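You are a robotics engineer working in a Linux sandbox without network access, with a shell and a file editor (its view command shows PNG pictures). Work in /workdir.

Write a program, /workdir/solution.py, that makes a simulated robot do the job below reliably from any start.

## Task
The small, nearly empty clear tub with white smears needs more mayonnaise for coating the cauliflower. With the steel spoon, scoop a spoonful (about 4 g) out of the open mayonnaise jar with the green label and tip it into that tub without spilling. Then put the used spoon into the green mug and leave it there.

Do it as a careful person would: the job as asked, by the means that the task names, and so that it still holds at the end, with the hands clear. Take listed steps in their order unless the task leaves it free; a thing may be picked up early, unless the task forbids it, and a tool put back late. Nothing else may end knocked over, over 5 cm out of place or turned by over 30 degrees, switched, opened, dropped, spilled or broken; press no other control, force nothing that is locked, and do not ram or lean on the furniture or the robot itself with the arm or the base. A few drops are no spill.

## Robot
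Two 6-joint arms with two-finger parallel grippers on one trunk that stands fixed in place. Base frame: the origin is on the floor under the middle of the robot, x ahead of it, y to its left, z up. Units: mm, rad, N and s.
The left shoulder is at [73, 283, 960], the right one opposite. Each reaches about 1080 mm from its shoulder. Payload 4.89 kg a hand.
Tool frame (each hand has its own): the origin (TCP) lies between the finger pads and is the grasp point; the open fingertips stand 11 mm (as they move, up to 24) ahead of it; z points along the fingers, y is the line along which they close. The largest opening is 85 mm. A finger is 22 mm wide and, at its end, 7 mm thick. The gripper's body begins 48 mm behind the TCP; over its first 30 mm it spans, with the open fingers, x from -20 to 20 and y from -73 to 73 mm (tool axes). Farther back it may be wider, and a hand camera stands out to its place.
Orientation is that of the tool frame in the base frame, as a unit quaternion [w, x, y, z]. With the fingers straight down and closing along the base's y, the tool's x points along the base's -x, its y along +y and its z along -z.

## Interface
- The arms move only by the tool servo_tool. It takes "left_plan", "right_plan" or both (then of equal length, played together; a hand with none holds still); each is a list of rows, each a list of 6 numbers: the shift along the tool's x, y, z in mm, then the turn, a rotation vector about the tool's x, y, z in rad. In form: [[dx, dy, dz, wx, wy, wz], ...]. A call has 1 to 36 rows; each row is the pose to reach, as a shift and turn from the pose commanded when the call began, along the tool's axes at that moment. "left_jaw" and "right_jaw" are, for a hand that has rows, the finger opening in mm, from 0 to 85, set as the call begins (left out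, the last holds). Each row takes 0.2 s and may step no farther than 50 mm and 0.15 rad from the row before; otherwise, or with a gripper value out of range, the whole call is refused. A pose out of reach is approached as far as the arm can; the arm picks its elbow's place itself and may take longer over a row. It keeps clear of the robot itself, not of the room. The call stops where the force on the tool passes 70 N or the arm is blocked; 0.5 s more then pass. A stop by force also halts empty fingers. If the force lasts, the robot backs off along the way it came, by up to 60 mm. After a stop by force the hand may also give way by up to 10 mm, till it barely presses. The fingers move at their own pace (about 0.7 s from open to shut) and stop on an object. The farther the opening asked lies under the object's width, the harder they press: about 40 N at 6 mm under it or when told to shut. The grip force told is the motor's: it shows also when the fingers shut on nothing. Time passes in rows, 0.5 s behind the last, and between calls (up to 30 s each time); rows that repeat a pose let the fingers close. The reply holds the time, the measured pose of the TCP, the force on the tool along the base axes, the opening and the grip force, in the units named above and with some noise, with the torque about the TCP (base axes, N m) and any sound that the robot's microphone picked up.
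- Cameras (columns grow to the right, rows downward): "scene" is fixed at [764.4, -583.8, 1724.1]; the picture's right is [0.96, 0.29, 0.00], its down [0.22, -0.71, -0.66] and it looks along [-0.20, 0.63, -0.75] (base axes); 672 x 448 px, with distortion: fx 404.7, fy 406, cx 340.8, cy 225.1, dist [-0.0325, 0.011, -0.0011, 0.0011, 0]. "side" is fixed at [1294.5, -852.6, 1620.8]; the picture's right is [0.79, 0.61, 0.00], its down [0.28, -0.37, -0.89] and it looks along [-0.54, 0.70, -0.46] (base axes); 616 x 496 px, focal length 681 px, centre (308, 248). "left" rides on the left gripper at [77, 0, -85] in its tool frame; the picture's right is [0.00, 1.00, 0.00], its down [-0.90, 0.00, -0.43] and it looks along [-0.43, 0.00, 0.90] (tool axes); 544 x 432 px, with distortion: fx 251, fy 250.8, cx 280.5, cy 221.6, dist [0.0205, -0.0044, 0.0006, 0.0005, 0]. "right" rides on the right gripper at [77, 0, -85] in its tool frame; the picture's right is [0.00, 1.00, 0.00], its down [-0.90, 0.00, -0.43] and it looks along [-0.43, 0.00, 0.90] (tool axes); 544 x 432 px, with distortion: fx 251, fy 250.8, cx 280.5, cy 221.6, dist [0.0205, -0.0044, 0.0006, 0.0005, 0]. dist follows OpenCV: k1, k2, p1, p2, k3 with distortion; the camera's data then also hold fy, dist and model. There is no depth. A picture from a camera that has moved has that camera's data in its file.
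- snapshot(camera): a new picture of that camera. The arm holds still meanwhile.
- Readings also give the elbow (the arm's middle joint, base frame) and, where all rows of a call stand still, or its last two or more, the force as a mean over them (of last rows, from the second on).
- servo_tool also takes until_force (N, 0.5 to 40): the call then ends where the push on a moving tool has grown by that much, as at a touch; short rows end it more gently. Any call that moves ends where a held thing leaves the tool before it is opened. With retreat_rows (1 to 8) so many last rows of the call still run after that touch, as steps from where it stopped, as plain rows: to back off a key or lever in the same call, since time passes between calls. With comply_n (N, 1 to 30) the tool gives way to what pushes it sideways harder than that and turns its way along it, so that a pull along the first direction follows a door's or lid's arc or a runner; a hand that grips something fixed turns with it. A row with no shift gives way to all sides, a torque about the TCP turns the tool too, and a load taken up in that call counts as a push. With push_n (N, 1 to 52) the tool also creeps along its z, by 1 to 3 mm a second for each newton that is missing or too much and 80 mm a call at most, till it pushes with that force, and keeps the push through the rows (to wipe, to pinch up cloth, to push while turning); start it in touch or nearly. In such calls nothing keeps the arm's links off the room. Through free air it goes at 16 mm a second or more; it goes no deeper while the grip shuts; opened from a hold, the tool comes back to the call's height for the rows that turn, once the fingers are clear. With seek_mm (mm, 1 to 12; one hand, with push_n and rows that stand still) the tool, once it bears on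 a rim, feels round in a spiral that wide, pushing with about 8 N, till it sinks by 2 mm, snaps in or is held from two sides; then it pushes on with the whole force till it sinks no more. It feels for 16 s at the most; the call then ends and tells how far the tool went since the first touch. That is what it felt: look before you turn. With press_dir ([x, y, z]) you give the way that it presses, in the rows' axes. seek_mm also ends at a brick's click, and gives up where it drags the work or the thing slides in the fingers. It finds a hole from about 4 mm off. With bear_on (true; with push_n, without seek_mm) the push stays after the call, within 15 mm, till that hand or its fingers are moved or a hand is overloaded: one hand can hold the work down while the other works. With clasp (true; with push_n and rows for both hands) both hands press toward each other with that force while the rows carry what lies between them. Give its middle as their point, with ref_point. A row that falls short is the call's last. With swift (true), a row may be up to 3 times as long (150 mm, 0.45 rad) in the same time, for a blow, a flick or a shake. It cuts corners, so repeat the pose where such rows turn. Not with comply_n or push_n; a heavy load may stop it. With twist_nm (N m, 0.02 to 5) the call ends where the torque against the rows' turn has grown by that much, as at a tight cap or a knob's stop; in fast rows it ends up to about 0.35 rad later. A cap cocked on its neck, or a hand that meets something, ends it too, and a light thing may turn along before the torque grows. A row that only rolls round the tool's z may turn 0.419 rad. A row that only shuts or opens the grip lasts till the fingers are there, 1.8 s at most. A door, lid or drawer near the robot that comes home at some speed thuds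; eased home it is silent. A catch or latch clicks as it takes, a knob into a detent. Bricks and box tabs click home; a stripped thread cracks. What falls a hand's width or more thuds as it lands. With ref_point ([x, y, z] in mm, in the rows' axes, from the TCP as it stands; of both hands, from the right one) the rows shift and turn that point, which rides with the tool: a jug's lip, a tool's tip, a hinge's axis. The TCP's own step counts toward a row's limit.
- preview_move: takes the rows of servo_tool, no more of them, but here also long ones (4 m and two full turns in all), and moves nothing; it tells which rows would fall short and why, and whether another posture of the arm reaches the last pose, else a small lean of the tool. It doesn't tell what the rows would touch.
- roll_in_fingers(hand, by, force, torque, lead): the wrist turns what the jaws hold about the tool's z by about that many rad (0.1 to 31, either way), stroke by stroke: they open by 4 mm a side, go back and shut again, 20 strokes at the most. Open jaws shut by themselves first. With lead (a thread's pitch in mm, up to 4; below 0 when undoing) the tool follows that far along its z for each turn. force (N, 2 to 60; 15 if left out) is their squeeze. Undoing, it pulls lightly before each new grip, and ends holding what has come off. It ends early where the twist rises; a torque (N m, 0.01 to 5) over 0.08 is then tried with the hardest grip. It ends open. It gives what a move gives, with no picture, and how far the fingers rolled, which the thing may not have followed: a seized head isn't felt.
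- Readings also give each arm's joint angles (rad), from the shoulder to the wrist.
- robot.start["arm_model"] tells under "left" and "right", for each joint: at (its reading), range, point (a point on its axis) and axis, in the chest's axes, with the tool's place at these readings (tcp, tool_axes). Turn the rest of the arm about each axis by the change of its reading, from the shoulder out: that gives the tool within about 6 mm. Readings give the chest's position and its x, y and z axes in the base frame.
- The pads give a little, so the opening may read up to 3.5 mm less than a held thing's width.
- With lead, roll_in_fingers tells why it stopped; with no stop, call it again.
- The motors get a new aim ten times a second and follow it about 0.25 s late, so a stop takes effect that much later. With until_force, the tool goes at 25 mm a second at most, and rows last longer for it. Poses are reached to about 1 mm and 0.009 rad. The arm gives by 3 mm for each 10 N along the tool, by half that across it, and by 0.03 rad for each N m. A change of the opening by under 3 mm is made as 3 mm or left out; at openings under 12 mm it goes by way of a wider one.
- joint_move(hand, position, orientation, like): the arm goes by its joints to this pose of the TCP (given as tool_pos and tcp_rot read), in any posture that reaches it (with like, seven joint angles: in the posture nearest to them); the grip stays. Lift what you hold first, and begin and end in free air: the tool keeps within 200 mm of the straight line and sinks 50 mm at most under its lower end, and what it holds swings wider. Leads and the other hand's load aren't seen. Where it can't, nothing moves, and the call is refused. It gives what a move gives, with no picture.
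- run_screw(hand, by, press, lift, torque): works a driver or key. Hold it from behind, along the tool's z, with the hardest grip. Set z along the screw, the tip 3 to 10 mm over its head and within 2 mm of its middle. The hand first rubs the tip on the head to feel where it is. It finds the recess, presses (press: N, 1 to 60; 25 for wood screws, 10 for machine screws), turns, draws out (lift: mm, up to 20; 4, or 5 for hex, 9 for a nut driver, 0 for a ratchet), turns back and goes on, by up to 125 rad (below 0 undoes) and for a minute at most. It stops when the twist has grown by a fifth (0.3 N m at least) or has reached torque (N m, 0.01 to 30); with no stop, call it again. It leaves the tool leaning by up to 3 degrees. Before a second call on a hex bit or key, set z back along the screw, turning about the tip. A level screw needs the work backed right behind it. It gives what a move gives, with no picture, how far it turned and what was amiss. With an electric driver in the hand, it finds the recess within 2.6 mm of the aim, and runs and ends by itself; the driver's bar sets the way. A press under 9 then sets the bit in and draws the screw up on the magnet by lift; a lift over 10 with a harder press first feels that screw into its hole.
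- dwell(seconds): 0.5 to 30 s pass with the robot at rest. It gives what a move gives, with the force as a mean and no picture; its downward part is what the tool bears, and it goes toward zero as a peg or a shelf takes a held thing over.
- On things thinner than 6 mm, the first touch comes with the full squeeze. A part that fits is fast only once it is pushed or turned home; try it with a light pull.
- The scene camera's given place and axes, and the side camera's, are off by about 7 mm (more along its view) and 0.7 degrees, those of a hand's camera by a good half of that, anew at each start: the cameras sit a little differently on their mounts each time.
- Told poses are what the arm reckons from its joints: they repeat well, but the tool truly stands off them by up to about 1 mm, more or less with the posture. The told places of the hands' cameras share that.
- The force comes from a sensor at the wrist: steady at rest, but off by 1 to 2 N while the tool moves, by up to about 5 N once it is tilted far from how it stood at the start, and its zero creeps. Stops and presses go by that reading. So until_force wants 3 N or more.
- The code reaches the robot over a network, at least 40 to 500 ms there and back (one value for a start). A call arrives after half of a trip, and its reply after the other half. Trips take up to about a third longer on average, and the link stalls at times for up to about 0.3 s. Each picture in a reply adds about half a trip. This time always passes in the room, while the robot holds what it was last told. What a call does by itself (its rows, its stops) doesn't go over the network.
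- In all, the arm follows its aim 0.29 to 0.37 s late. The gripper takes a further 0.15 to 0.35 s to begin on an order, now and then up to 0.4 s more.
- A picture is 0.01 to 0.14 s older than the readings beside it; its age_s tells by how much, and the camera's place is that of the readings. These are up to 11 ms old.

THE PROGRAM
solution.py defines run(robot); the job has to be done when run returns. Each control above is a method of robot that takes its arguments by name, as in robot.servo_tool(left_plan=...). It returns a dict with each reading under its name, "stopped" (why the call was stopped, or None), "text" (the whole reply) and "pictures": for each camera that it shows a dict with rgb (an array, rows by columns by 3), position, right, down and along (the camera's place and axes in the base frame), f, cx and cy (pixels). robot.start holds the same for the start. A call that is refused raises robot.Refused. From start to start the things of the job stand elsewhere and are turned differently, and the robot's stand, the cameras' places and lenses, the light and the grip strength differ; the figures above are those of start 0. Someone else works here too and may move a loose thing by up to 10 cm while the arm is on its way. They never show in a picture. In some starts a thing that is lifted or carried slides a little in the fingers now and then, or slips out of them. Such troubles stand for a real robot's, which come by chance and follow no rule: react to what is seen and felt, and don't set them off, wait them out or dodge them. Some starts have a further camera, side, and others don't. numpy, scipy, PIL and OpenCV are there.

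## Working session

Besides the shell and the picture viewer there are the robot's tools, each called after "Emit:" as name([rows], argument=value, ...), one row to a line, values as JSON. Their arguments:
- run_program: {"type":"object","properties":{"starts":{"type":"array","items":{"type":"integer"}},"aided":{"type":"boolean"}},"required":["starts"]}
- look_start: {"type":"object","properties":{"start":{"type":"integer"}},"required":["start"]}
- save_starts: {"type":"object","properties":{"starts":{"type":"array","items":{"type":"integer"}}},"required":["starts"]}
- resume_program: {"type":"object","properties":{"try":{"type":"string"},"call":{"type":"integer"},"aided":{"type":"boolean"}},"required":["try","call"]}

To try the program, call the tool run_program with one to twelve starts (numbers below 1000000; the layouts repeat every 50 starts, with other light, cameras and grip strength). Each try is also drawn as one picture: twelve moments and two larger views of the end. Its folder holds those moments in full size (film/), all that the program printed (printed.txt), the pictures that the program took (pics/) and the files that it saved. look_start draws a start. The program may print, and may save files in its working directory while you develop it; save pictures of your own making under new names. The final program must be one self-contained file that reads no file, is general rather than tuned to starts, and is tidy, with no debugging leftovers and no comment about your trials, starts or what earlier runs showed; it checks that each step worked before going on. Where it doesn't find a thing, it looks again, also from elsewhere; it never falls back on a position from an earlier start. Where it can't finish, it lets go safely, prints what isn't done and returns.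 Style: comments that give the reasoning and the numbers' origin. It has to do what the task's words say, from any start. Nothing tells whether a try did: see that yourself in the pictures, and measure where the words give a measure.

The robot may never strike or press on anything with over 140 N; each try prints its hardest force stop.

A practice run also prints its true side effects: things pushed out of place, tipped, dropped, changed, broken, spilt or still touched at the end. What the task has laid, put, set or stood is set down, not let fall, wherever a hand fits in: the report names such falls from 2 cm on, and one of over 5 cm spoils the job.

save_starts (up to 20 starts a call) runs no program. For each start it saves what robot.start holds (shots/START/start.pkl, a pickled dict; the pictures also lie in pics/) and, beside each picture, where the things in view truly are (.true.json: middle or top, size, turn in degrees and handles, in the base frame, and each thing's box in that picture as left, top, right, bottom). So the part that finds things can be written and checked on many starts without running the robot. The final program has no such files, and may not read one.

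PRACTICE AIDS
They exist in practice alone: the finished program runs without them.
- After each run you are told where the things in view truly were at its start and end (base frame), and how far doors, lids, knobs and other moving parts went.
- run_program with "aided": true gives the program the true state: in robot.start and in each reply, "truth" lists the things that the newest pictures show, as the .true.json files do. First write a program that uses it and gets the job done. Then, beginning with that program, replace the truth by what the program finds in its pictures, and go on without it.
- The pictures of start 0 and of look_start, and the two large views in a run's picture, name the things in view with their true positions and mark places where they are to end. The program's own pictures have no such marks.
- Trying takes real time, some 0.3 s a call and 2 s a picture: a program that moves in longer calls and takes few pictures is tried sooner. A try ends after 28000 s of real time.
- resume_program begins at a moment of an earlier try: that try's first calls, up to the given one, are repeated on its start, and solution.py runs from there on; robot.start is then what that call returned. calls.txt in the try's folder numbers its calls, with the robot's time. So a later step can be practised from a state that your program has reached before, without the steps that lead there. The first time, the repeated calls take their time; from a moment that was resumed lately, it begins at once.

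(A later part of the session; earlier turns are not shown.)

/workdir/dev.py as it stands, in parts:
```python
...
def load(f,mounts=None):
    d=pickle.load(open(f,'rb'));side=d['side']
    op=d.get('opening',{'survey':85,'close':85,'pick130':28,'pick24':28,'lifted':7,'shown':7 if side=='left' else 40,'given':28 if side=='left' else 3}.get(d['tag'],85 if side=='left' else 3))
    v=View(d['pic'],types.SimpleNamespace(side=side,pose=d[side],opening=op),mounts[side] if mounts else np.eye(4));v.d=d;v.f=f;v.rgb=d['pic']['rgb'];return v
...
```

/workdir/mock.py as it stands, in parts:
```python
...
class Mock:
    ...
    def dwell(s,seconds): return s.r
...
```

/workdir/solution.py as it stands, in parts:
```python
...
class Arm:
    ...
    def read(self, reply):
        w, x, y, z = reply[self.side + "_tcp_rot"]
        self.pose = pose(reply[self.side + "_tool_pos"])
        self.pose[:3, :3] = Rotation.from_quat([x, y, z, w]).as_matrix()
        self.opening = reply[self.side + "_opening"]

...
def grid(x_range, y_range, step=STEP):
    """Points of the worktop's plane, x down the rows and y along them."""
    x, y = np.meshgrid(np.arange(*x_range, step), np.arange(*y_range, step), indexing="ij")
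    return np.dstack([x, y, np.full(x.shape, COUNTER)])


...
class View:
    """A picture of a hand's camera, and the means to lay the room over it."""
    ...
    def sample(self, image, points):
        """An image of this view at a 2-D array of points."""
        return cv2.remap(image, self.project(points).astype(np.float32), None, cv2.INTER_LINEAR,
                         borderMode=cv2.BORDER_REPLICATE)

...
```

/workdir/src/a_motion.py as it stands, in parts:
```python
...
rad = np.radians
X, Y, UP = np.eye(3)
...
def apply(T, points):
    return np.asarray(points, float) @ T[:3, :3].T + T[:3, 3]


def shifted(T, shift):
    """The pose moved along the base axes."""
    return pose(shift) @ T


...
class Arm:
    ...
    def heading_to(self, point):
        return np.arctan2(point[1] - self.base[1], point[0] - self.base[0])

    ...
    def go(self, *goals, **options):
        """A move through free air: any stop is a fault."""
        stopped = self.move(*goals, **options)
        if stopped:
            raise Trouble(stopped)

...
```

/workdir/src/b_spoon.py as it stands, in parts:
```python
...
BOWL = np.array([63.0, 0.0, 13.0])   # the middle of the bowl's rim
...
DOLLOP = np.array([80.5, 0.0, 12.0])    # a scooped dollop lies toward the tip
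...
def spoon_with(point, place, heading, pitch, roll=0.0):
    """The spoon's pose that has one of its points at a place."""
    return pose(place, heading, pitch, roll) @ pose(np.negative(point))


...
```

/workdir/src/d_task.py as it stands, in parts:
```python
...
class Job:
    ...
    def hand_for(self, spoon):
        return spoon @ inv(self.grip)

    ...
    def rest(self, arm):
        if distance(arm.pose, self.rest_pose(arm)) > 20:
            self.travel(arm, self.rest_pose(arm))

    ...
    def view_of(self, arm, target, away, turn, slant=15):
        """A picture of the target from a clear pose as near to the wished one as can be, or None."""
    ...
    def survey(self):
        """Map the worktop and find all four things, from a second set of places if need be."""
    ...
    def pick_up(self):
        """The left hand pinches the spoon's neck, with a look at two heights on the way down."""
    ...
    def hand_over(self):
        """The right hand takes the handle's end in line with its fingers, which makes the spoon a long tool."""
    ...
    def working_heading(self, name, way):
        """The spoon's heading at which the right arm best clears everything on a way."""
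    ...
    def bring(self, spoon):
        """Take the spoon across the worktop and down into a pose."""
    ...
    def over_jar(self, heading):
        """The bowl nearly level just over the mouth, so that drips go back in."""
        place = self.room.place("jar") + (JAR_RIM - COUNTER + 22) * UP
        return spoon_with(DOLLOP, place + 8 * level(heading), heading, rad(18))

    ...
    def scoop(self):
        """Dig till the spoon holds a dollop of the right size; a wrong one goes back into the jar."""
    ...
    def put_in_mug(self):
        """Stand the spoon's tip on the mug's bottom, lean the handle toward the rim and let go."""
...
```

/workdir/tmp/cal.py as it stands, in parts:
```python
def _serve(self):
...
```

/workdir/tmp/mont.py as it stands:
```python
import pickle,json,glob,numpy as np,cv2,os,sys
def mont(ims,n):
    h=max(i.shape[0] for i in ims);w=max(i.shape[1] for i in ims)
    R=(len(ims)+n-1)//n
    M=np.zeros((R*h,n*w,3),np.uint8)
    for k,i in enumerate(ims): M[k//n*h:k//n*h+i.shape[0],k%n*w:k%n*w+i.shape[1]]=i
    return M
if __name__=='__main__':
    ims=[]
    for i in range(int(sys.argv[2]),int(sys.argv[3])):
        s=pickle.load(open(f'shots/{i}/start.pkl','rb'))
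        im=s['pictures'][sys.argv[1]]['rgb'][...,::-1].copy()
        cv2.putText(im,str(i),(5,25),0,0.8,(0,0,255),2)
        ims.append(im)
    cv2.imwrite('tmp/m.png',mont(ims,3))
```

View /workdir/tmp/m2.png

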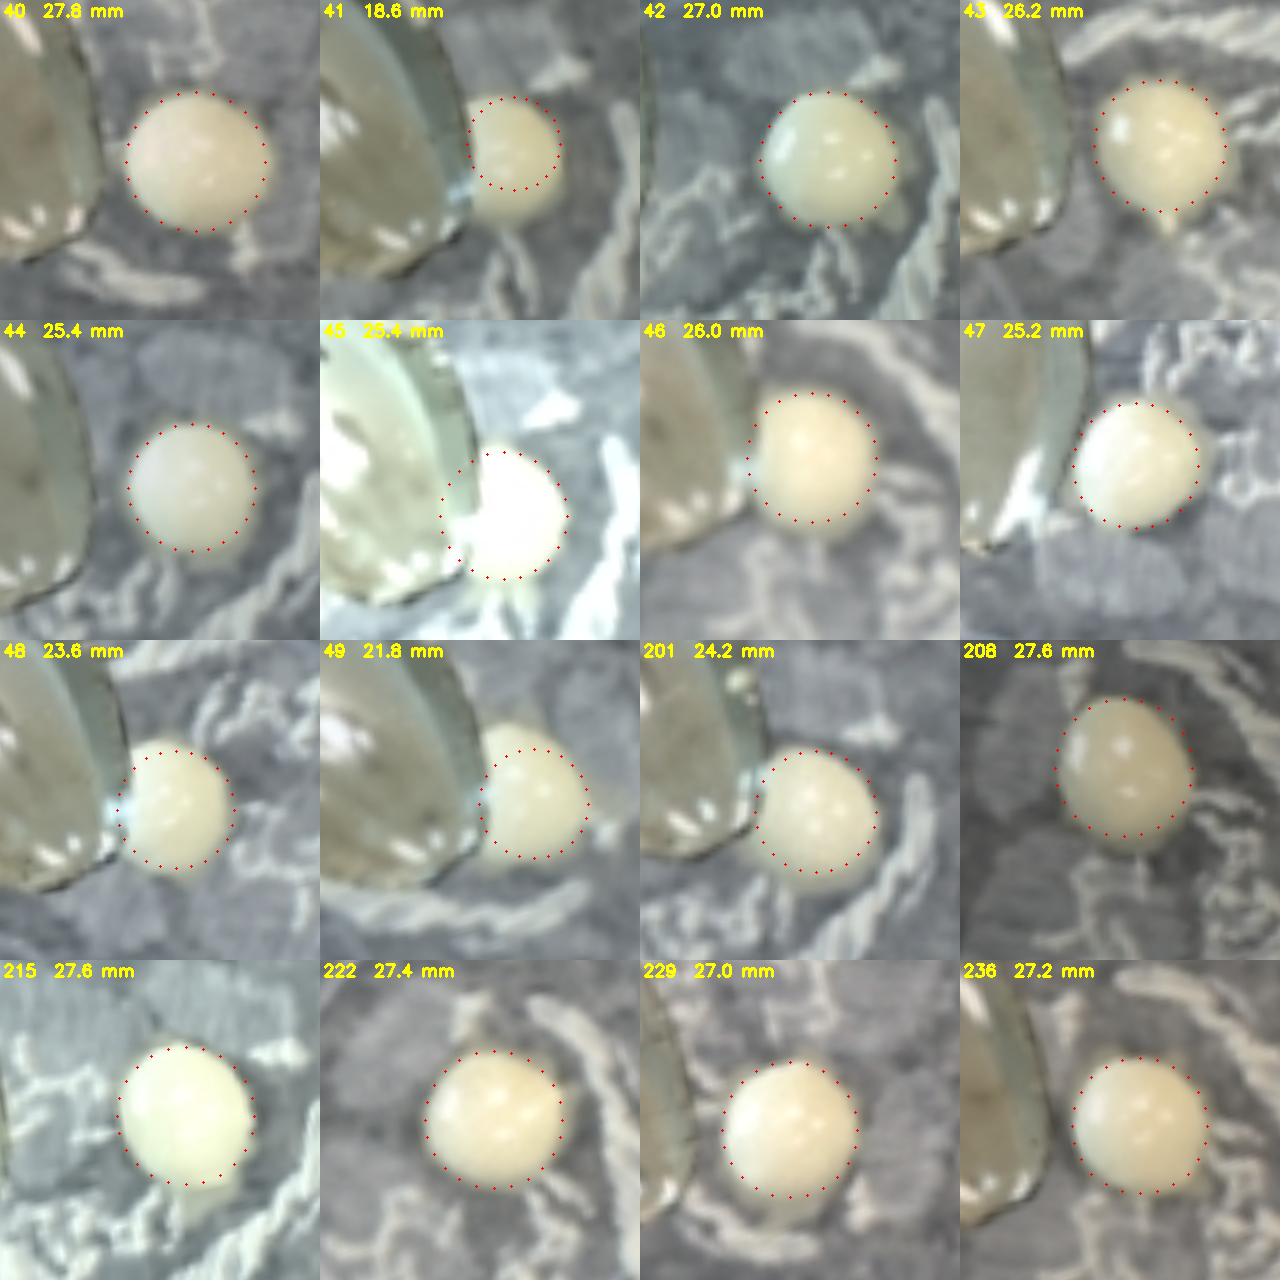

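```bash
cd /workdir; cat > moved.py <<'EOF'
"""Worktop maps before and after the 'not where it was' message: survey picture against the picture over the spoon."""
import sys,glob,json,cv2,numpy as np
sys.path.insert(0,'tmp')
from mont import mont
import solution as S
SP={40:(736,455),41:(593,457),42:(627,259),44:(679,416),45:(691,533),208:(655,346)}
class A: side='left';pose=np.eye(4);opening=85
rows=[]
for n,c in SP.items():
    r=glob.glob('runs/0[34][09]_start%d'%n)[-1]
    fs=sorted(glob.glob(r+'/pics/*_left.png'),key=lambda f:int(f.split('/')[-1].split('_')[0]))[1:]
    g=S.grid((-170,170),(-170,170),1.6);g[...,:2]+=c;g[...,2]=908
    def flat(f):
        p=json.load(open(f[:-4]+'.json'));img=cv2.imread(f);p['rgb']=img[...,::-1]
        v=S.View(p,A,np.eye(4));o=v.sample(img,g).copy()
        cv2.drawMarker(o,(106,106),(0,0,255),cv2.MARKER_CROSS,10,1)
        cv2.putText(o,'%d %s'%(n,f.split('/')[-1][:3]),(3,14),0,.45,(0,255,255),1);return o
    k=int(np.clip(round((c[1]-80)/120),0,4))
    rows.append(np.hstack([flat(fs[k]),flat(fs[5]),flat(fs[7])]))
cv2.imwrite('tmp/m3.png',mont(rows,2))
EOF
python moved.py; grep -n -i "left the tool\|stop" runs/040_start47/calls.txt | head; sed -n 22,45p runs/040_start47/calls.txt | cut -c1-200; ls runs/040_start47/pics/*.png | tr '\n' ' '
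```

```text
22 59.7 s servo_tool
23 64.8 s servo_tool
24 66.2 s servo_tool
25 66.5 s snapshot
26 69.7 s servo_tool
27 70.0 s snapshot
28 74.2 s servo_tool
29 75.6 s servo_tool
30 78.2 s servo_tool
31 79.8 s servo_tool
32 88.4 s servo_tool
33 90.0 s servo_tool
34 92.0 s servo_tool
35 94.7 s servo_tool
36 97.3 s servo_tool
37 99.3 s servo_tool
38 103.5 s servo_tool
39 103.8 s snapshot
40 107.8 s servo_tool
41 108.2 s snapshot
42 116.9 s servo_tool
43 118.2 s servo_tool
44 118.6 s snapshot
45 121.8 s servo_tool
runs/040_start47/pics/000_left.png runs/040_start47/pics/000_right.png runs/040_start47/pics/000_scene.png runs/040_start47/pics/000_side.png runs/040_start47/pics/004_right.png runs/040_start47/pics/006_right.png runs/040_start47/pics/009_right.png runs/040_start47/pics/011_right.png runs/040_start47/pics/014_right.png runs/040_start47/pics/016_left.png runs/040_start47/pics/019_left.png runs/040_start47/pics/021_left.png runs/040_start47/pics/024_left.png runs/040_start47/pics/026_left.png runs/040_start47/pics/032_left.png runs/040_start47/pics/034_left.png runs/040_start47/pics/051_left.png runs/040_start47/pics/053_left.png runs/040_start47/pics/057_left.png runs/040_start47/pics/059_left.png runs/040_start47/pics/070_right.png runs/040_start47/pics/072_right.png runs/040_start47/pics/073_left.png runs/040_start47/pics/089_left.png runs/040_start47/pics/092_right.png runs/040_start47/pics/097_left.png runs/040_start47/pics/106_left.png runs/040_start47/pics/110_right.png runs/040_start47/pics/115_left.png runs/040_start47/pics/121_right.png runs/040_start47/pics/124_left.png runs/040_start47/pics/126_right.png runs/040_start47/pics/133_left.png runs/040_start47/pics/140_right.png runs/040_start47/pics/147_right.png 
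```

View /workdir/tmp/m3.png

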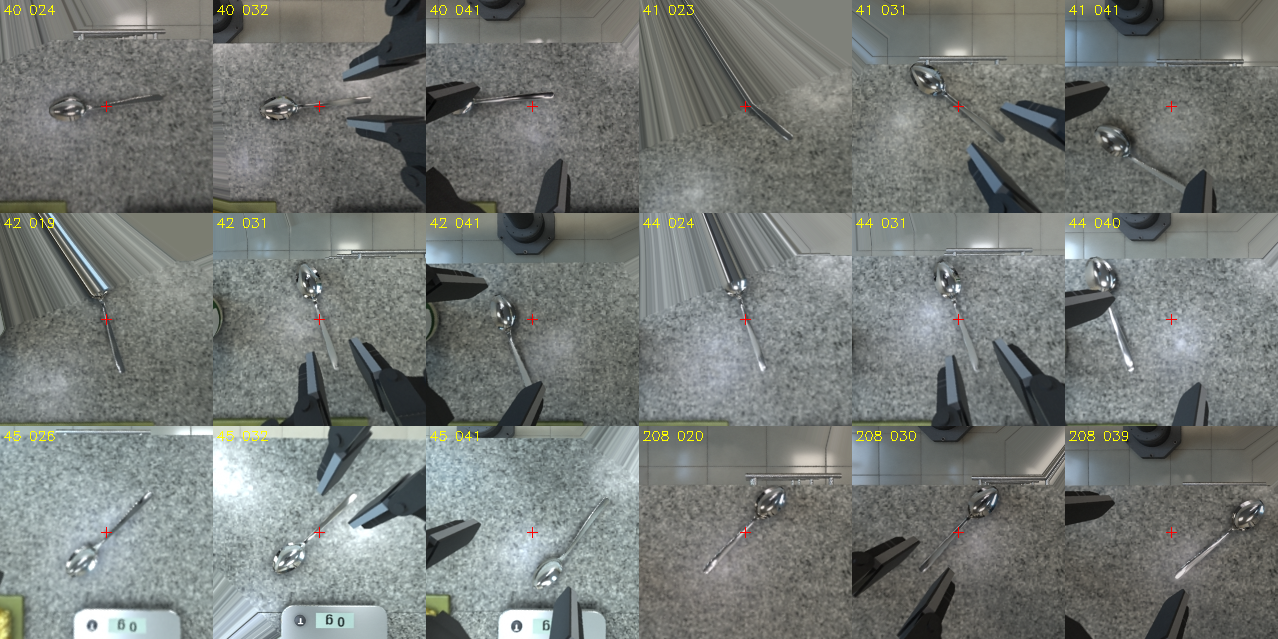

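```bash
cd /workdir; grep -rn -B3 -A6 "21\.7" old/*/c_fit.py old/*.py 2>/dev/null | head -80; ls old; ls runs | cut -d_ -f1 | uniq -c | tr '\n' ' '; for f in x*.py e[1-7].py; do echo "== $f: $(wc -l <$f)"; grep -n -i "scale\|gram\|weigh" $f | head -5; done
```

```text
old/src_030/c_fit.py-242-    # Glints on the wet steel are a few mm wide: whatever is light and under 9 mm is taken out.
old/src_030/c_fit.py-243-    image = cv2.morphologyEx(view.sample(view.grey, apply(facing, points)), cv2.MORPH_OPEN, disc(9, step))
old/src_030/c_fit.py-244-    radius, score = light_disc(image, middles, np.arange(8.7, 14, 0.1) / step)
old/src_030/c_fit.py:245:    # A dollop scores 0.65 or more, an empty bowl about 0.5. One of 4 g is 21.7 mm wide.
old/src_030/c_fit.py:246:    return 4.0 * (2 * radius * step / 21.7) ** 3 if score > 0.6 else 0.0
--
old/src_038/c_fit.py-259-    # Glints on the wet steel are a few mm wide: whatever is light and under 9 mm is taken out.
old/src_038/c_fit.py-260-    image = cv2.morphologyEx(view.sample(view.grey, apply(facing, points)), cv2.MORPH_OPEN, disc(9, step))
old/src_038/c_fit.py-261-    radius, score = light_disc(image, middles, np.arange(8.7, 14, 0.1) / step)
old/src_038/c_fit.py:262:    # A dollop scores 0.65 or more, an empty bowl about 0.5. One of 4 g is 21.7 mm wide.
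old/src_038/c_fit.py:263:    return 4.0 * (2 * radius * step / 21.7) ** 3 if score > 0.6 else 0.0
c_truth.py
d_task_aided.py
src_030
src_038
      1 003       1 004       1 005       1 006       1 007       1 008       1 009       1 010       2 011       1 012       8 013       1 014       1 015       6 016       8 017       7 018       1 019       1 020       1 021       1 022       1 023       6 024       1 025       1 026       3 027      12 028      12 029      12 030       1 036      12 037       6 038       6 039      10 040 == x1.py: 32
== x2.py: 18
== x3.py: 18
== x4.py: 36
== x5.py: 24
== e1.py: 26
== e2.py: 13
== e3.py: 10
== e4.py: 25
== e5.py: 16
== e6.py: 11
== e7.py: 8
```

```bash
cd /workdir; grep -il "scale" runs/*/solution.py | head -30; grep -i -n "gram\| g$\|width\|diam" runs/00*/printed.txt runs/01*/printed.txt runs/02[0-7]*/printed.txt | head -60; cat src/z_dev.py | head -80
```

```text
runs/022_start4/solution.py
runs/023_start4/solution.py
runs/024_start0/solution.py
runs/024_start1/solution.py
runs/024_start2/solution.py
runs/024_start3/solution.py
runs/024_start8/solution.py
runs/024_start9/solution.py
runs/027_start4/solution.py
runs/027_start5/solution.py
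runs/027_start6/solution.py
runs/028_start10/solution.py
runs/028_start11/solution.py
runs/028_start12/solution.py
runs/028_start13/solution.py
runs/028_start14/solution.py
runs/028_start15/solution.py
runs/028_start16/solution.py
runs/028_start17/solution.py
runs/028_start18/solution.py
runs/028_start19/solution.py
runs/028_start20/solution.py
runs/028_start21/solution.py
runs/029_start22/solution.py
runs/029_start23/solution.py
runs/029_start24/solution.py
runs/029_start25/solution.py
runs/029_start26/solution.py
runs/029_start27/solution.py
runs/029_start28/solution.py


# ---- development hook
import pickle as _pk, traceback as _tb, time as _tm
_D = dict(n=0, known={}, f=None, clock=0, job=None)
def _log(*a):
    with open("diag.txt", "a") as f: print("%5.0f" % _D["clock"], *a, file=f)
np.set_printoptions(precision=1, suppress=True, linewidth=200)
def _stack(): return [f.name for f in _tb.extract_stack() if f.name in Job.__dict__ and f.name not in ("work", "look", "view_of", "views_of", "serve")]
def _look(self, arm):
    reply = self.robot.snapshot(camera=arm.side)
    _D["n"] += 1; _D["job"] = self
    for t in reply.get("truth") or []:
        if isinstance(t, dict): _D["known"][t["name"]] = t
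    st = _stack(); tag = "survey" if "sweep" in st else "-".join(x.replace("_", "") for x in st[-2:])
    pic = {k: (np.array(v) if k == "rgb" else v) for k, v in reply["pictures"][arm.side].items()}
    _D["f"] = "v%02d_%s_%s.pkl" % (_D["n"], tag, arm.side)
    _pk.dump(dict(pic=pic, side=arm.side, tag=tag, truth=reply.get("truth"), known=dict(_D["known"]), left=self.left.pose, right=self.right.pose,
                  grip=self.grip, opening=arm.opening, spoon=self.spoon, things=dict(self.room.things), mounts=self.mounts), open(_D["f"], "wb"))
    return View(reply["pictures"][arm.side], arm, self.mounts[arm.side])
Job.look = _look
def _d(A, B):
    r = row_to(A, B); return np.r_[r[:3], np.degrees(r[3:])]
def _wrap(owner, name, say):
    old = owner[name] if isinstance(owner, dict) else getattr(owner, name)
    def new(*a, **k):
        r = old(*a, **k)
        try: say(r, *a, **k)
        except Exception as e: _log("hook", name, repr(e))
        return r
    if isinstance(owner, dict): owner[name] = new
    else: setattr(owner, name, new)
def _fit(r, views, outline, guess, *a, **k):
    if "best_fit" not in [f.name for f in _tb.extract_stack()]:
        _log(_D["f"], "fit", len(outline), "%.2f" % r[1], r[0][:3, 3], _d(guess, r[0]))
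_wrap(globals(), "fit", _fit)
_wrap(globals(), "best_fit", lambda r, v, o, g, *a, **k: _log(_D["f"], "best", len(o), "%.2f" % r[1], r[0][:3, 3], _d(g[len(g) // 2 if len(o) == len(SPOON_OUTLINE) and len(g) == 3 else 0], r[0])))
_wrap(globals(), "light_disc", lambda r, *a: _log("   disc %.1f %.2f" % (r[0] * 0.8, r[1])))
def _g(r, *a):
    _log("   grams %.1f" % r)
    if r: print("g%.1f" % r, end=" ")
_wrap(globals(), "grams_on", _g)
_wrap(globals(), "has_its_colour", lambda r, v, n, p: r or _log("   colour", n, r))
_wrap(Job, "survey", lambda r, s: _log("survey edge", s.room.edge, s.room.back, {n: s.room.place(n)[:2] for n in s.room.things}, s.spoon[:2, 3], "%.0f" % np.degrees(heading_of(s.spoon))))
_wrap(Job, "offer", lambda r, s: _log("offer", r[:3, 3], "heading %.0f pitch %.0f" % (np.degrees(heading_of(r)), -np.degrees(np.arcsin(r[2, 0])))))
_wrap(Job, "low_way", lambda r, s, g: _log("low_way", len(r) if r else None))
_wrap(Job, "dig", lambda r, s, h, d: _log("dig %.0f %.1f" % (np.degrees(h), d), r))
_wrap(Arm, "set_jaw", lambda r, s, o: _log("jaw", s.side, o, "->", s.opening, s.force))
_wrap(Arm, "play", lambda r, s, *a, **k: r and _log("stopped", _stack()[-3:], r, s.pose[:3, 3], s.force))
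_ti = Trouble.__init__
def _t(self, *a):
    _log("RAISE", type(self).__name__, a, _stack()); _ti(self, *a)
Trouble.__init__ = _t
_wrap(Arm, "read", lambda r, s, reply: (_D.update(clock=reply["clock"]), setattr(s, "force", np.array(reply[s.side + "_ft_force"]))))
```

```bash
cd /workdir; for r in runs/0{19,20,21,22,23,25,26}_* runs/024_start0 runs/036_*; do echo "=== $r"; grep -n -i "scale" $r/solution.py | grep -v "f_scale\|scale=1\|log scale\|for scale" | head -8; head -c 900 $r/printed.txt; echo; done
```

```text
=== runs/019_start11
  right 86s [ 1.3  4.8 -0.2 -0.3] pitch 56 tilt 55 3.6 go
0 [(58, -46), (58, 10)] [947.0] [-0.6, -0.7, 3.0]
1 [(50, -40), (50, -10), (40, 5)] [955.0] [-0.8, -0.9, 3.5]
2 [(44, -33), (44, -10), (35, 5)] [963.0] [-0.7, -0.7, 4.1]
3 [(58, -35), (48, -30), (40, -26), (33, -18), (28, -8), (24, 2), (15, 14)] [958.0] [-0.1, -0.2, 3.2]
4 [(58, -40), (48, -33), (40, -26), (33, -18), (28, -8), (24, 2), (15, 14)] [954.0] [-0.5, -0.9, 3.0]
5 [(58, -40), (48, -33), (40, -26), (33, -18), (28, -8), (24, 2), (15, 14)] [954.0] [-0.6, -0.9, 2.9]
6 [(58, -40), (48, -33), (40, -26), (33, -18), (28, -8), (24, 2), (15, 14)] [954.0] [-0.4, -1.6, 3.3]
7 [(58, -46), (48, -36), (40, -27), (33, -18), (28, -8), (24, 2), (15, 14)] [948.0] [-0.4, -0.9, 3.1]
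8 [(64, -52), (64, 10)] [941.0] [-0.5, -0.7, 2.4]
9 [(58, -52), (58, -30), (45, -10), (35, 5)] [941.0] [-0.3, -1.1, 3.0]

=== runs/020_start11
Traceback (most recent call last):
  File "solution.py", line 683, in run
    show=job.hand_for(spoon_with((72,0,0),job.places['jar']+(JAR_RIM-COUNTER+12)*UP,h,rad(18)))
                      ~~~~~~~~~~^^^^^^^^^^^^^^^^^^^^^^^^^^^^^^^^^^^^^^^^^^^^^^^^^^^^^^^^^^^^^^
  File "solution.py", line 249, in spoon_with
    return pose(place, heading, pitch, roll) @ pose(-point)
                                                    ^^^^^^
TypeError: bad operand type for unary -: 'tuple'

=== runs/021_start11
  right 86s [ 0.8  4.5 -0.2 -0.6] pitch 54 tilt 54 3.6 go
  right 248s [ 2.4  4.5  1.2 -1. ] pitch 54 tilt 53 3.6 go

=== runs/022_start4
Traceback (most recent call last):
  File "solution.py", line 1295, in run
    job.work()
    ~~~~~~~~^^
  File "solution.py", line 1266, in work
    self.survey()
    ~~~~~~~~~~~^^
  File "solution.py", line 1330, in new
    r = old(*a, **k)
  File "solution.py", line 840, in survey
    views += self.sweep(sign)
             ~~~~~~~~~~^^^^^^
  File "solution.py", line 833, in sweep
    views.append(self.look(arm))
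                 ~~~~~~~~~^^^^^
  File "solution.py", line 1314, in _look
    arm.read(reply)
    ~~~~~~~~^^^^^^^
  File "solution.py", line 142, in read
    w, x, y, z = reply[self.side + "_tcp_rot"]
                 ~~~~~^^^^^^^^^^^^^^^^^^^^^^^^
KeyError: 'right
=== runs/023_start4
g0.4 g2.7 g3.8 g5.0 
=== runs/025_start9

=== runs/026_start9

=== runs/024_start0
Taking the spoon again: the spoon is not where it was.
g0.2 g4.1 g4.1 
=== runs/036_start103
{'right_tool_pos': [680.0, 361.9, 1017.5], 'right_tcp_rot': [-0.428, 0.859, -0.224, 0.17], 'right_opening': 3.2, 'right_grasp_force': 29.3, 'right_ft_force': [-2.3, 0.4, 0.4]}
[{'name': 'spoon', 'centre': [719.0, 405.0, 976.0], 'size': [189.0, 39.0, 18.0], 'yaw': 63.0, 'tilt': 42, 'foot_top_z': [905.0, 1046.0], 'handles': [[710.0, 388.0, 993.0]]}]
3.2
[{'name': 'spoon', 'centre': [719.0, 405.0, 976.0], 'size': [189.0, 39.0, 18.0], 'yaw': 63.0, 'tilt': 42, 'foot_top_z': [905.0, 1046.0], 'handles': [[710.0, 388.0, 993.0]]}]
```

```bash
cd /workdir; grep -n -i "gram\|volume\|densit\|\*\* *3" t*.py x*.py e*.py old/*.py dev.py lib0.py mock.py | cut -c1-220 | head -30; echo ----; for r in runs/01[3-9]_* runs/02[0-6]_*; do grep -h -n -i "gram\|densit\|volume\| 4 g" $r/solution.py; done | cut -d: -f2- | sort | uniq -c | sort -rn | cut -c1-240 | head -40; echo; tail -40 runs/026_start9/solution.py; tail -40 runs/021_start11/solution.py
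```

```text
t13.py:11:    g=grams_on(v,spoon);(r,s),im=last[0]
t16.py:10:    d=pickle.load(open(f,'rb'));G[f]=grams_on(load(f,d['mounts']),cache[f])
t22.py:34:            out+=' b%.2f:%.1f(%.1f)'%(sc,grams_on(v,spoon),grams_on(load(f,M),spoon))
mock.py:57:def grams_on(v,S):
----
      8 def grams_on(view, spoon):
      8 _wrap(globals(), "grams_on", _g)
      8 WANTED, TOLERANCE = 4.0, 0.7    # grams
      8 GRAMS_PER_MM = 0.8    # what a deeper dig adds
      8     _log("   grams %.1f" % r)
      8     # A dollop scores over 0.7, glints in an empty bowl less. One of 4 g is 21 mm wide and 24 mm long.
      8         """The left camera looks into the bowl, which also shows how the spoon sits. Gives the grams on it."""
      8             if abs(grams - WANTED) < TOLERANCE + 0.1 * attempt:
      8             grams = self.view_bowl()
      8             depth = np.clip(depth + 0.8 * np.clip((WANTED - grams) / GRAMS_PER_MM, -4, 4), -8, 6)
      8                 return grams_on(view, spoon)

import pickle
def run(robot):
    P={}
    for c in ("scene","side"):
        try: P[c]=dict(robot.snapshot(camera=c)["pictures"][c])
        except Exception as e: print(e)
    r=robot.dwell(seconds=0.5)
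    pickle.dump((P,{k:v for k,v in r.items() if k!="pictures"}),open("a.pkl","wb"))
        right.go(right.pose @ pose((0, 0, -60)), step=15)
        self.eyes.look("right", "mugdone")
        self.travel(right, self.rest_pose(right))


def run(robot):
    job = Job(robot)
    job.survey()
    global HOLD_X, HOLD_Y
    HOLD_X, HOLD_Y = {679: (-86, 0), 704: (-70, 0), 821: (-78, -5), 665: (-86, -5)}.get(round(job.places["jar"][0]), (-70, -5))
    print(HOLD_X, HOLD_Y)
    job.pick_up(job.left)
    job.hand_over()
    job.scoop()
    job.tip_out()
    job.put_in_mug()

def run(robot):
    job=Job(robot);L,R=job.left,job.right
    job.eyes.look('left','a')
    job.places['jar']=job.eyes.place('jar');job.edge=job.places['jar'][0]-120
    job.grip=hold_pose(-1);R.holding=True
    job.eyes.regrip(job,R)
    S=job.spoon_pose(R);h=np.arctan2(S[1,0],S[0,0]);pivot=apply(job.grip,BOWL)
    H=lambda p,z: job.hand_for(job.in_jar(h,p,z))
    show=job.hand_for(spoon_with((72,0,0),job.places['jar']+(JAR_RIM-COUNTER+12)*UP,h,rad(18)))
    near=job.viewpoint(L,apply(show@job.grip,(72,0,10)),150,[show],slant=rad(15),heading=L.heading_to(job.places['jar'])-rad(40))
    away=near@pose((0,0,-70))
    for k,(dz,n,back) in enumerate(VARS):
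        L.go(away)
        R.go(H(56,25),step=20,pivot=pivot)
        st=[(56,z) for z in (12,-4,-20,-32+dz)]+[(56,-41+dz)]*n+[(p,z+dz) for p,z in ((54,-39),(52,-37),(50,-35),(48,-33),(46,-31),(44,-29),(42,-27),(40,-25),(38,-22),(36,-19))]+[(33,-14),(30,-8),(27,0),(24,8),(21,16)]
        R.play([row_to(R.pose,T).tolist() for T in [H(*s) for s in st]+[show]])
        L.go(near)
        job.eyes.look('left','load%02d_%d_%d'%(k,dz,n))
        if back and k<len(VARS)-1:
            L.go(away)
            R.go(H(58,20),H(80,5),step=15,pivot=pivot)
            robot.dwell(seconds=4)
VARS=[(0,8,1),(0,2,1),(0,14,1),(0,8,1),(-3,8,1),(3,8,1),(-3,2,1),(3,14,1),(0,8,0),(0,8,1)]
```

```bash
cd /workdir; cp solution.py old/solution_040.py; cp -r src old/src_040; cat build.sh; ls shots | tr '\n' ' '; python - <<'EOF'
import glob,json,collections
names=collections.Counter()
for f in glob.glob('shots/*/pics/*.true.json'):
    d=json.load(open(f))
    L=d if isinstance(d,list) else d.get('things',d)
    for t in L:
        if isinstance(t,dict):
            names[t['name']]+=1
            if 'scale' in t['name']:print(f,t)
print(names)
EOF
```

```text
cd /workdir; cat src/a_motion.py src/b_spoon.py src/c_view.py src/c_fit.py src/d_task.py "$@" > solution.py; python -c "import ast;ast.parse(open('solution.py').read())"
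0 1 10 100 101 102 103 104 105 106 107 108 109 11 110 111 112 113 114 115 116 117 118 119 12 120 121 122 123 124 125 126 127 128 129 13 130 131 132 133 134 135 136 137 138 139 14 15 150 151 152 153 154 155 156 157 158 159 16 160 161 162 163 164 165 166 167 168 169 17 18 19 2 20 21 22 23 24 25 26 27 28 29 3 30 31 32 33 34 35 36 37 38 39 4 5 50 51 52 53 54 55 56 57 58 59 6 60 61 62 63 64 65 66 67 68 69 7 70 71 72 73 74 75 76 77 78 79 8 80 81 82 83 84 85 86 87 88 89 9 Counter({'spoon': 560, 'vegan mayonnaise jar': 560, 'mayonnaise tub': 560, 'mug': 560})
```

```bash
cd /workdir; cat > scalemap.py <<'EOF'
import sys,glob,json,cv2,numpy as np
sys.path.insert(0,'tmp')
from mont import mont
import solution as S
class A: side='left';pose=np.eye(4);opening=85
ims=[]
for r in sorted(glob.glob('runs/039_*')+glob.glob('runs/040_*')):
    fs=sorted(glob.glob(r+'/pics/*_left.png'),key=lambda f:int(f.split('/')[-1].split('_')[0]))[1:]
    f=fs[4];p=json.load(open(f[:-4]+'.json'));img=cv2.imread(f);p['rgb']=img[...,::-1]
    g=S.grid((650,1130),(300,780),1.5);g[...,2]=920
    o=S.View(p,A,np.eye(4)).sample(img,g).copy()
    for k in range(700,1130,100):cv2.putText(o,str(k),(0,int((k-650)/1.5)+4),0,.35,(0,0,255),1)
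    for k in range(400,780,100):cv2.putText(o,str(k),(int((k-300)/1.5)-10,315),0,.35,(0,0,255),1)
    cv2.putText(o,r.split('start')[1],(3,14),0,.5,(0,255,255),2);ims.append(o)
cv2.imwrite('tmp/m4.png',mont(ims,4))
EOF
python scalemap.py
```

```text
(no output)
```

View /workdir/tmp/m4.png

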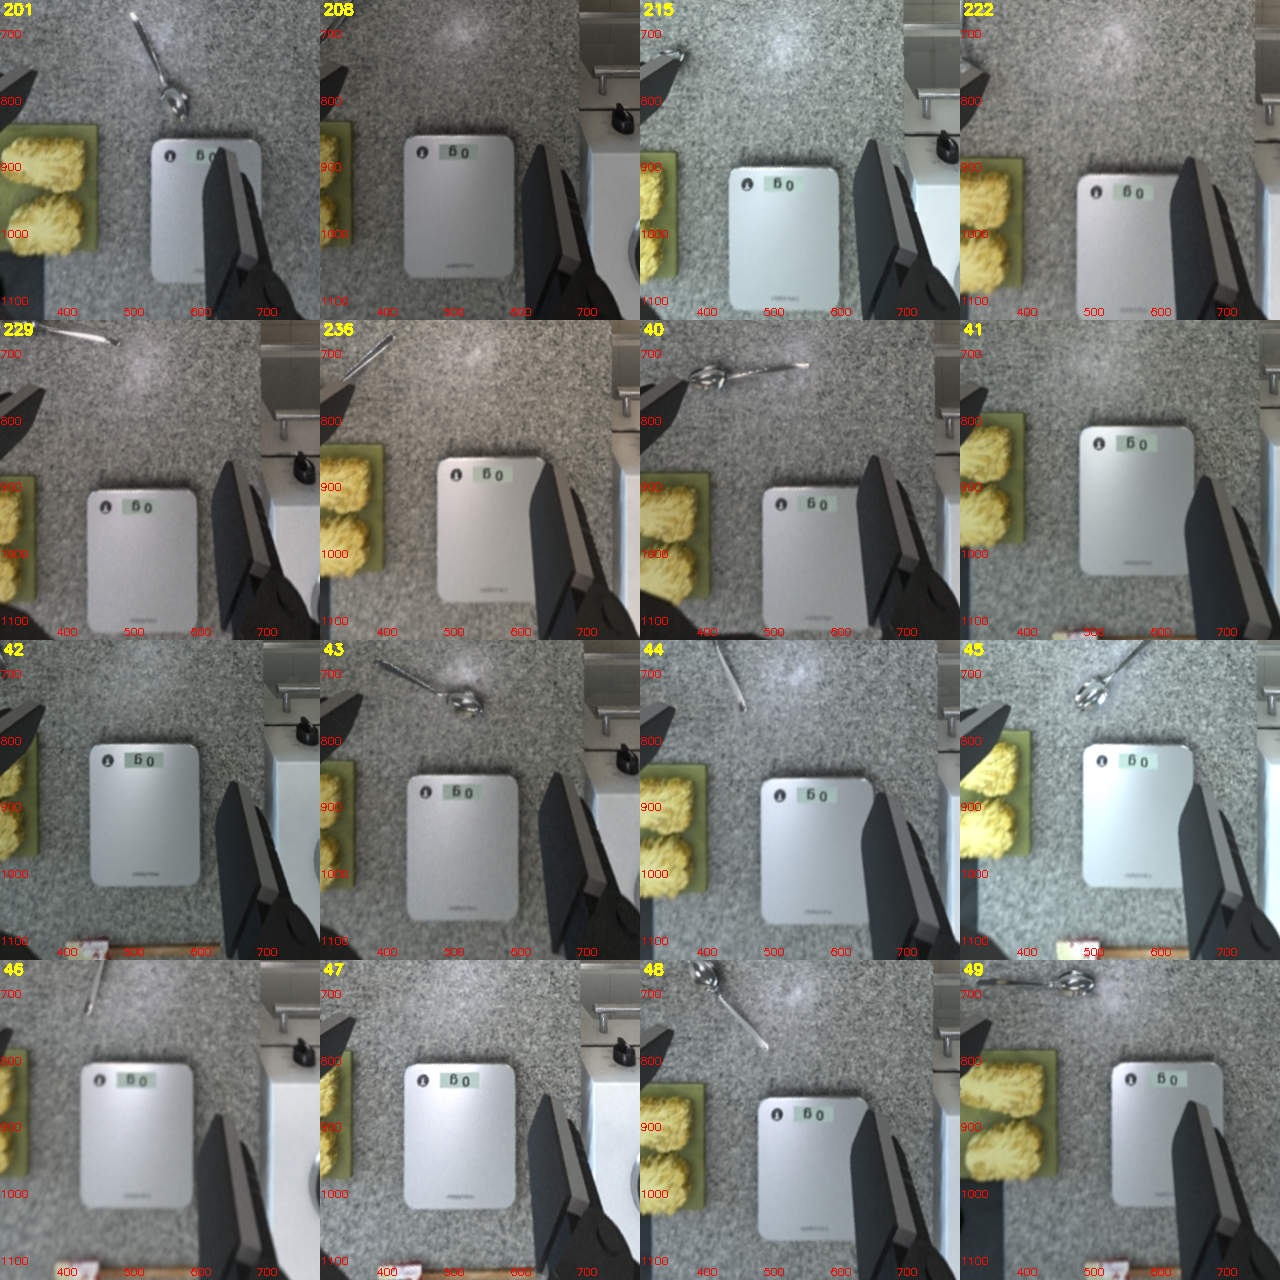

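```bash
cd /workdir; cat > src/z_weigh.py <<'EOF'


# ---- calibration only: tip accepted dollops onto the kitchen scale
_last = []
_grams_on = grams_on
def grams_on(view, spoon):
    g = _grams_on(view, spoon); _last.append(g); return g

def run(robot):
    job = Job(robot); R, L = job.right, job.left
    job.survey(); job.rest(R); job.pick_up(); job.hand_over()
    for k, (x, y) in enumerate([(865, 447), (868, 487), (905, 447), (872, 527), (908, 487)]):
        job.scoop()
        print("dollop %d estimated %.2f g" % (k, _last[-1]))
        job.rest(L)
        h = R.heading_to((x, y, 0))
        at = lambda z, pitch, roll=0: spoon_with(DOLLOP, np.array([x, y, z]), h, rad(pitch), rad(roll))
        pv = apply(job.grip, BOWL)
        R.go(shifted(R.pose, 40 * UP), step=15)
        R.go(job.hand_for(at(1085, 18)), step=20, pivot=pv)
        R.go(job.hand_for(at(962, 32)), job.hand_for(at(955, 34, 95)), step=12, pivot=pv)
        robot.dwell(seconds=5)
        R.go(job.hand_for(at(962, 32)), job.hand_for(at(1085, 18)), step=15, pivot=pv)
        job.loaded = False
        job.bring(job.over_jar(job.working_heading("jar", job.jar_way)))
        v = job.view_of(L, np.array([860., 490, 920]), 200, 0, slant=5)
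        cv2.imwrite("scale_%d.png" % k, np.uint8(np.clip(np.exp(v.colour) - 20, 0, 255))[..., ::-1])
        job.rest(L)
    job.put_in_mug()
EOF
bash build.sh src/z_weigh.py
```

```text
(no output)
```

Emit:
run_program(starts=[46], aided=true)

```text
start 46: the program crashed; ended at 61 s after 27 calls; force stops 0; side effects: none; picture: runs/041_start46/film.png
truly, at the start (base frame, mm): spoon middle [654.0, 456.0, 909.0], turned 162.0 degrees; vegan mayonnaise jar middle [584.0, 149.0, 963.0], turned -28.0 degrees; mayonnaise tub middle [655.0, -57.0, 920.0], turned 169.0 degrees; mug middle [593.0, -294.0, 947.0], turned 19.0 degrees
truly, at the end (base frame, mm): spoon middle [697.0, 373.0, 909.0], turned 161.0 degrees; vegan mayonnaise jar middle [584.0, 149.0, 963.0], turned -28.0 degrees; mayonnaise tub middle [655.0, -57.0, 920.0], turned 169.0 degrees; mug middle [593.0, -294.0, 947.0], turned 19.0 degrees; kitchen scale tare button middle [834.0, 455.0, 919.0], slid to -0.0 (shut 0.0, open 2.0); kitchen scale middle [920.0, 510.0, 909.0], turned -90.0 degrees; big cauliflower slice middle [847.0, 259.0, 915.0], turned 82.0 degrees; second left drawer unit drawer middle [758.0, 450.0, 636.0], slid to 0.0 (shut 0.0, open 475.0); broad cauliflower slice middle [945.0, 262.0, 915.0], turned 96.0 degrees; chopping board middle [897.0, 188.0, 903.0], turned -90.0 degrees; cooker oven dial middle [831.0, 790.0, 857.0], turned to 0.0 degrees (shut 0.0, open 260.0); narrow cauliflower slice middle [850.0, 118.0, 915.0], turned -82.0 degrees
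truly, parts that move: kitchen scale tare button slides from 0 (shut) to 2 (open) mm: -0 at the start, -0 to -0 on the way, -0 at the end; top left drawer unit drawer slides from 0 (shut) to 475 (open) mm: 0 at the start, 0 to 0 on the way, 0 at the end; cooker oven dial turns from 0 (shut) to 260 (open) degrees: 0 at the start, 0 to 0 on the way, 0 at the end; second left drawer unit drawer slides from 0 (shut) to 475 (open) mm: 0 at the start, 0 to 0 on the way, 0 at the end
Traceback (most recent call last):
  File "solution.py", line 1365, in run
    job.survey(); job.rest(R); job.pick_up(); job.hand_over()
                               ~~~~~~~~~~~^^
  File "solution.py", line 956, in pick_up
    raise SpoonLost("the spoon is not where it was")
<run_path>.SpoonLost: the spoon is not where it was
```

```bash
cd /workdir; python - <<'EOF'
s=open('src/z_weigh.py').read()
s=s.replace('''def run(robot):
    job = Job(robot); R, L = job.right, job.left
    job.survey(); job.rest(R); job.pick_up(); job.hand_over()
''','''def _serve(job):
    robot, R, L = job.robot, job.right, job.left
''').replace('''    job.put_in_mug()
''','''    job.served = True
Job.serve = _serve
''')
open('src/z_weigh.py','w').write(s)
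EOF
bash build.sh src/z_weigh.py; tail -32 solution.py
```

```text
        print("Not done: no mayonnaise has gone into the tub.")
    if not job.put_away:
        print("Not done: the spoon is not in the mug.")


# ---- calibration only: tip accepted dollops onto the kitchen scale
_last = []
_grams_on = grams_on
def grams_on(view, spoon):
    g = _grams_on(view, spoon); _last.append(g); return g

def _serve(job):
    robot, R, L = job.robot, job.right, job.left
    for k, (x, y) in enumerate([(865, 447), (868, 487), (905, 447), (872, 527), (908, 487)]):
        job.scoop()
        print("dollop %d estimated %.2f g" % (k, _last[-1]))
        job.rest(L)
        h = R.heading_to((x, y, 0))
        at = lambda z, pitch, roll=0: spoon_with(DOLLOP, np.array([x, y, z]), h, rad(pitch), rad(roll))
        pv = apply(job.grip, BOWL)
        R.go(shifted(R.pose, 40 * UP), step=15)
        R.go(job.hand_for(at(1085, 18)), step=20, pivot=pv)
        R.go(job.hand_for(at(962, 32)), job.hand_for(at(955, 34, 95)), step=12, pivot=pv)
        robot.dwell(seconds=5)
        R.go(job.hand_for(at(962, 32)), job.hand_for(at(1085, 18)), step=15, pivot=pv)
        job.loaded = False
        job.bring(job.over_jar(job.working_heading("jar", job.jar_way)))
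        v = job.view_of(L, np.array([860., 490, 920]), 200, 0, slant=5)
        cv2.imwrite("scale_%d.png" % k, np.uint8(np.clip(np.exp(v.colour) - 20, 0, 255))[..., ::-1])
        job.rest(L)
    job.served = True
Job.serve = _serve
```

Emit:
run_program(starts=[46], aided=true)

```text
start 46: the program ran to its end; ended at 330 s after 130 calls; force stops 0; side effects: none; picture: runs/042_start46/film.png
truly, at the start (base frame, mm): spoon middle [654.0, 456.0, 909.0], turned 162.0 degrees; vegan mayonnaise jar middle [584.0, 149.0, 963.0], turned -28.0 degrees; mayonnaise tub middle [655.0, -57.0, 920.0], turned 169.0 degrees; mug middle [593.0, -294.0, 947.0], turned 19.0 degrees
truly, at the end (base frame, mm): spoon middle [543.0, -308.0, 988.0], turned 14.0 degrees; vegan mayonnaise jar middle [584.0, 149.0, 963.0], turned -28.0 degrees; mayonnaise tub middle [655.0, -57.0, 920.0], turned 169.0 degrees; mug middle [593.0, -294.0, 947.0], turned 19.0 degrees
truly, parts that move: kitchen scale tare button slides from 0 (shut) to 2 (open) mm: -0 at the start, -0 to -0 on the way, -0 at the end; top left drawer unit drawer slides from 0 (shut) to 475 (open) mm: 0 at the start, 0 to 0 on the way, 0 at the end; cooker oven dial turns from 0 (shut) to 260 (open) degrees: 0 at the start, 0 to 0 on the way, 0 at the end; second left drawer unit drawer slides from 0 (shut) to 475 (open) mm: 0 at the start, 0 to 0 on the way, 0 at the end
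Taking the spoon again: the spoon is not where it was.
dollop 0 estimated 3.42 g
Stopped: stopped in row 10 (right hand): the arm was blocked (forearm on something outside); the commanded pose is now the measured one.
Not done: no mayonnaise has gone into the tub.
```

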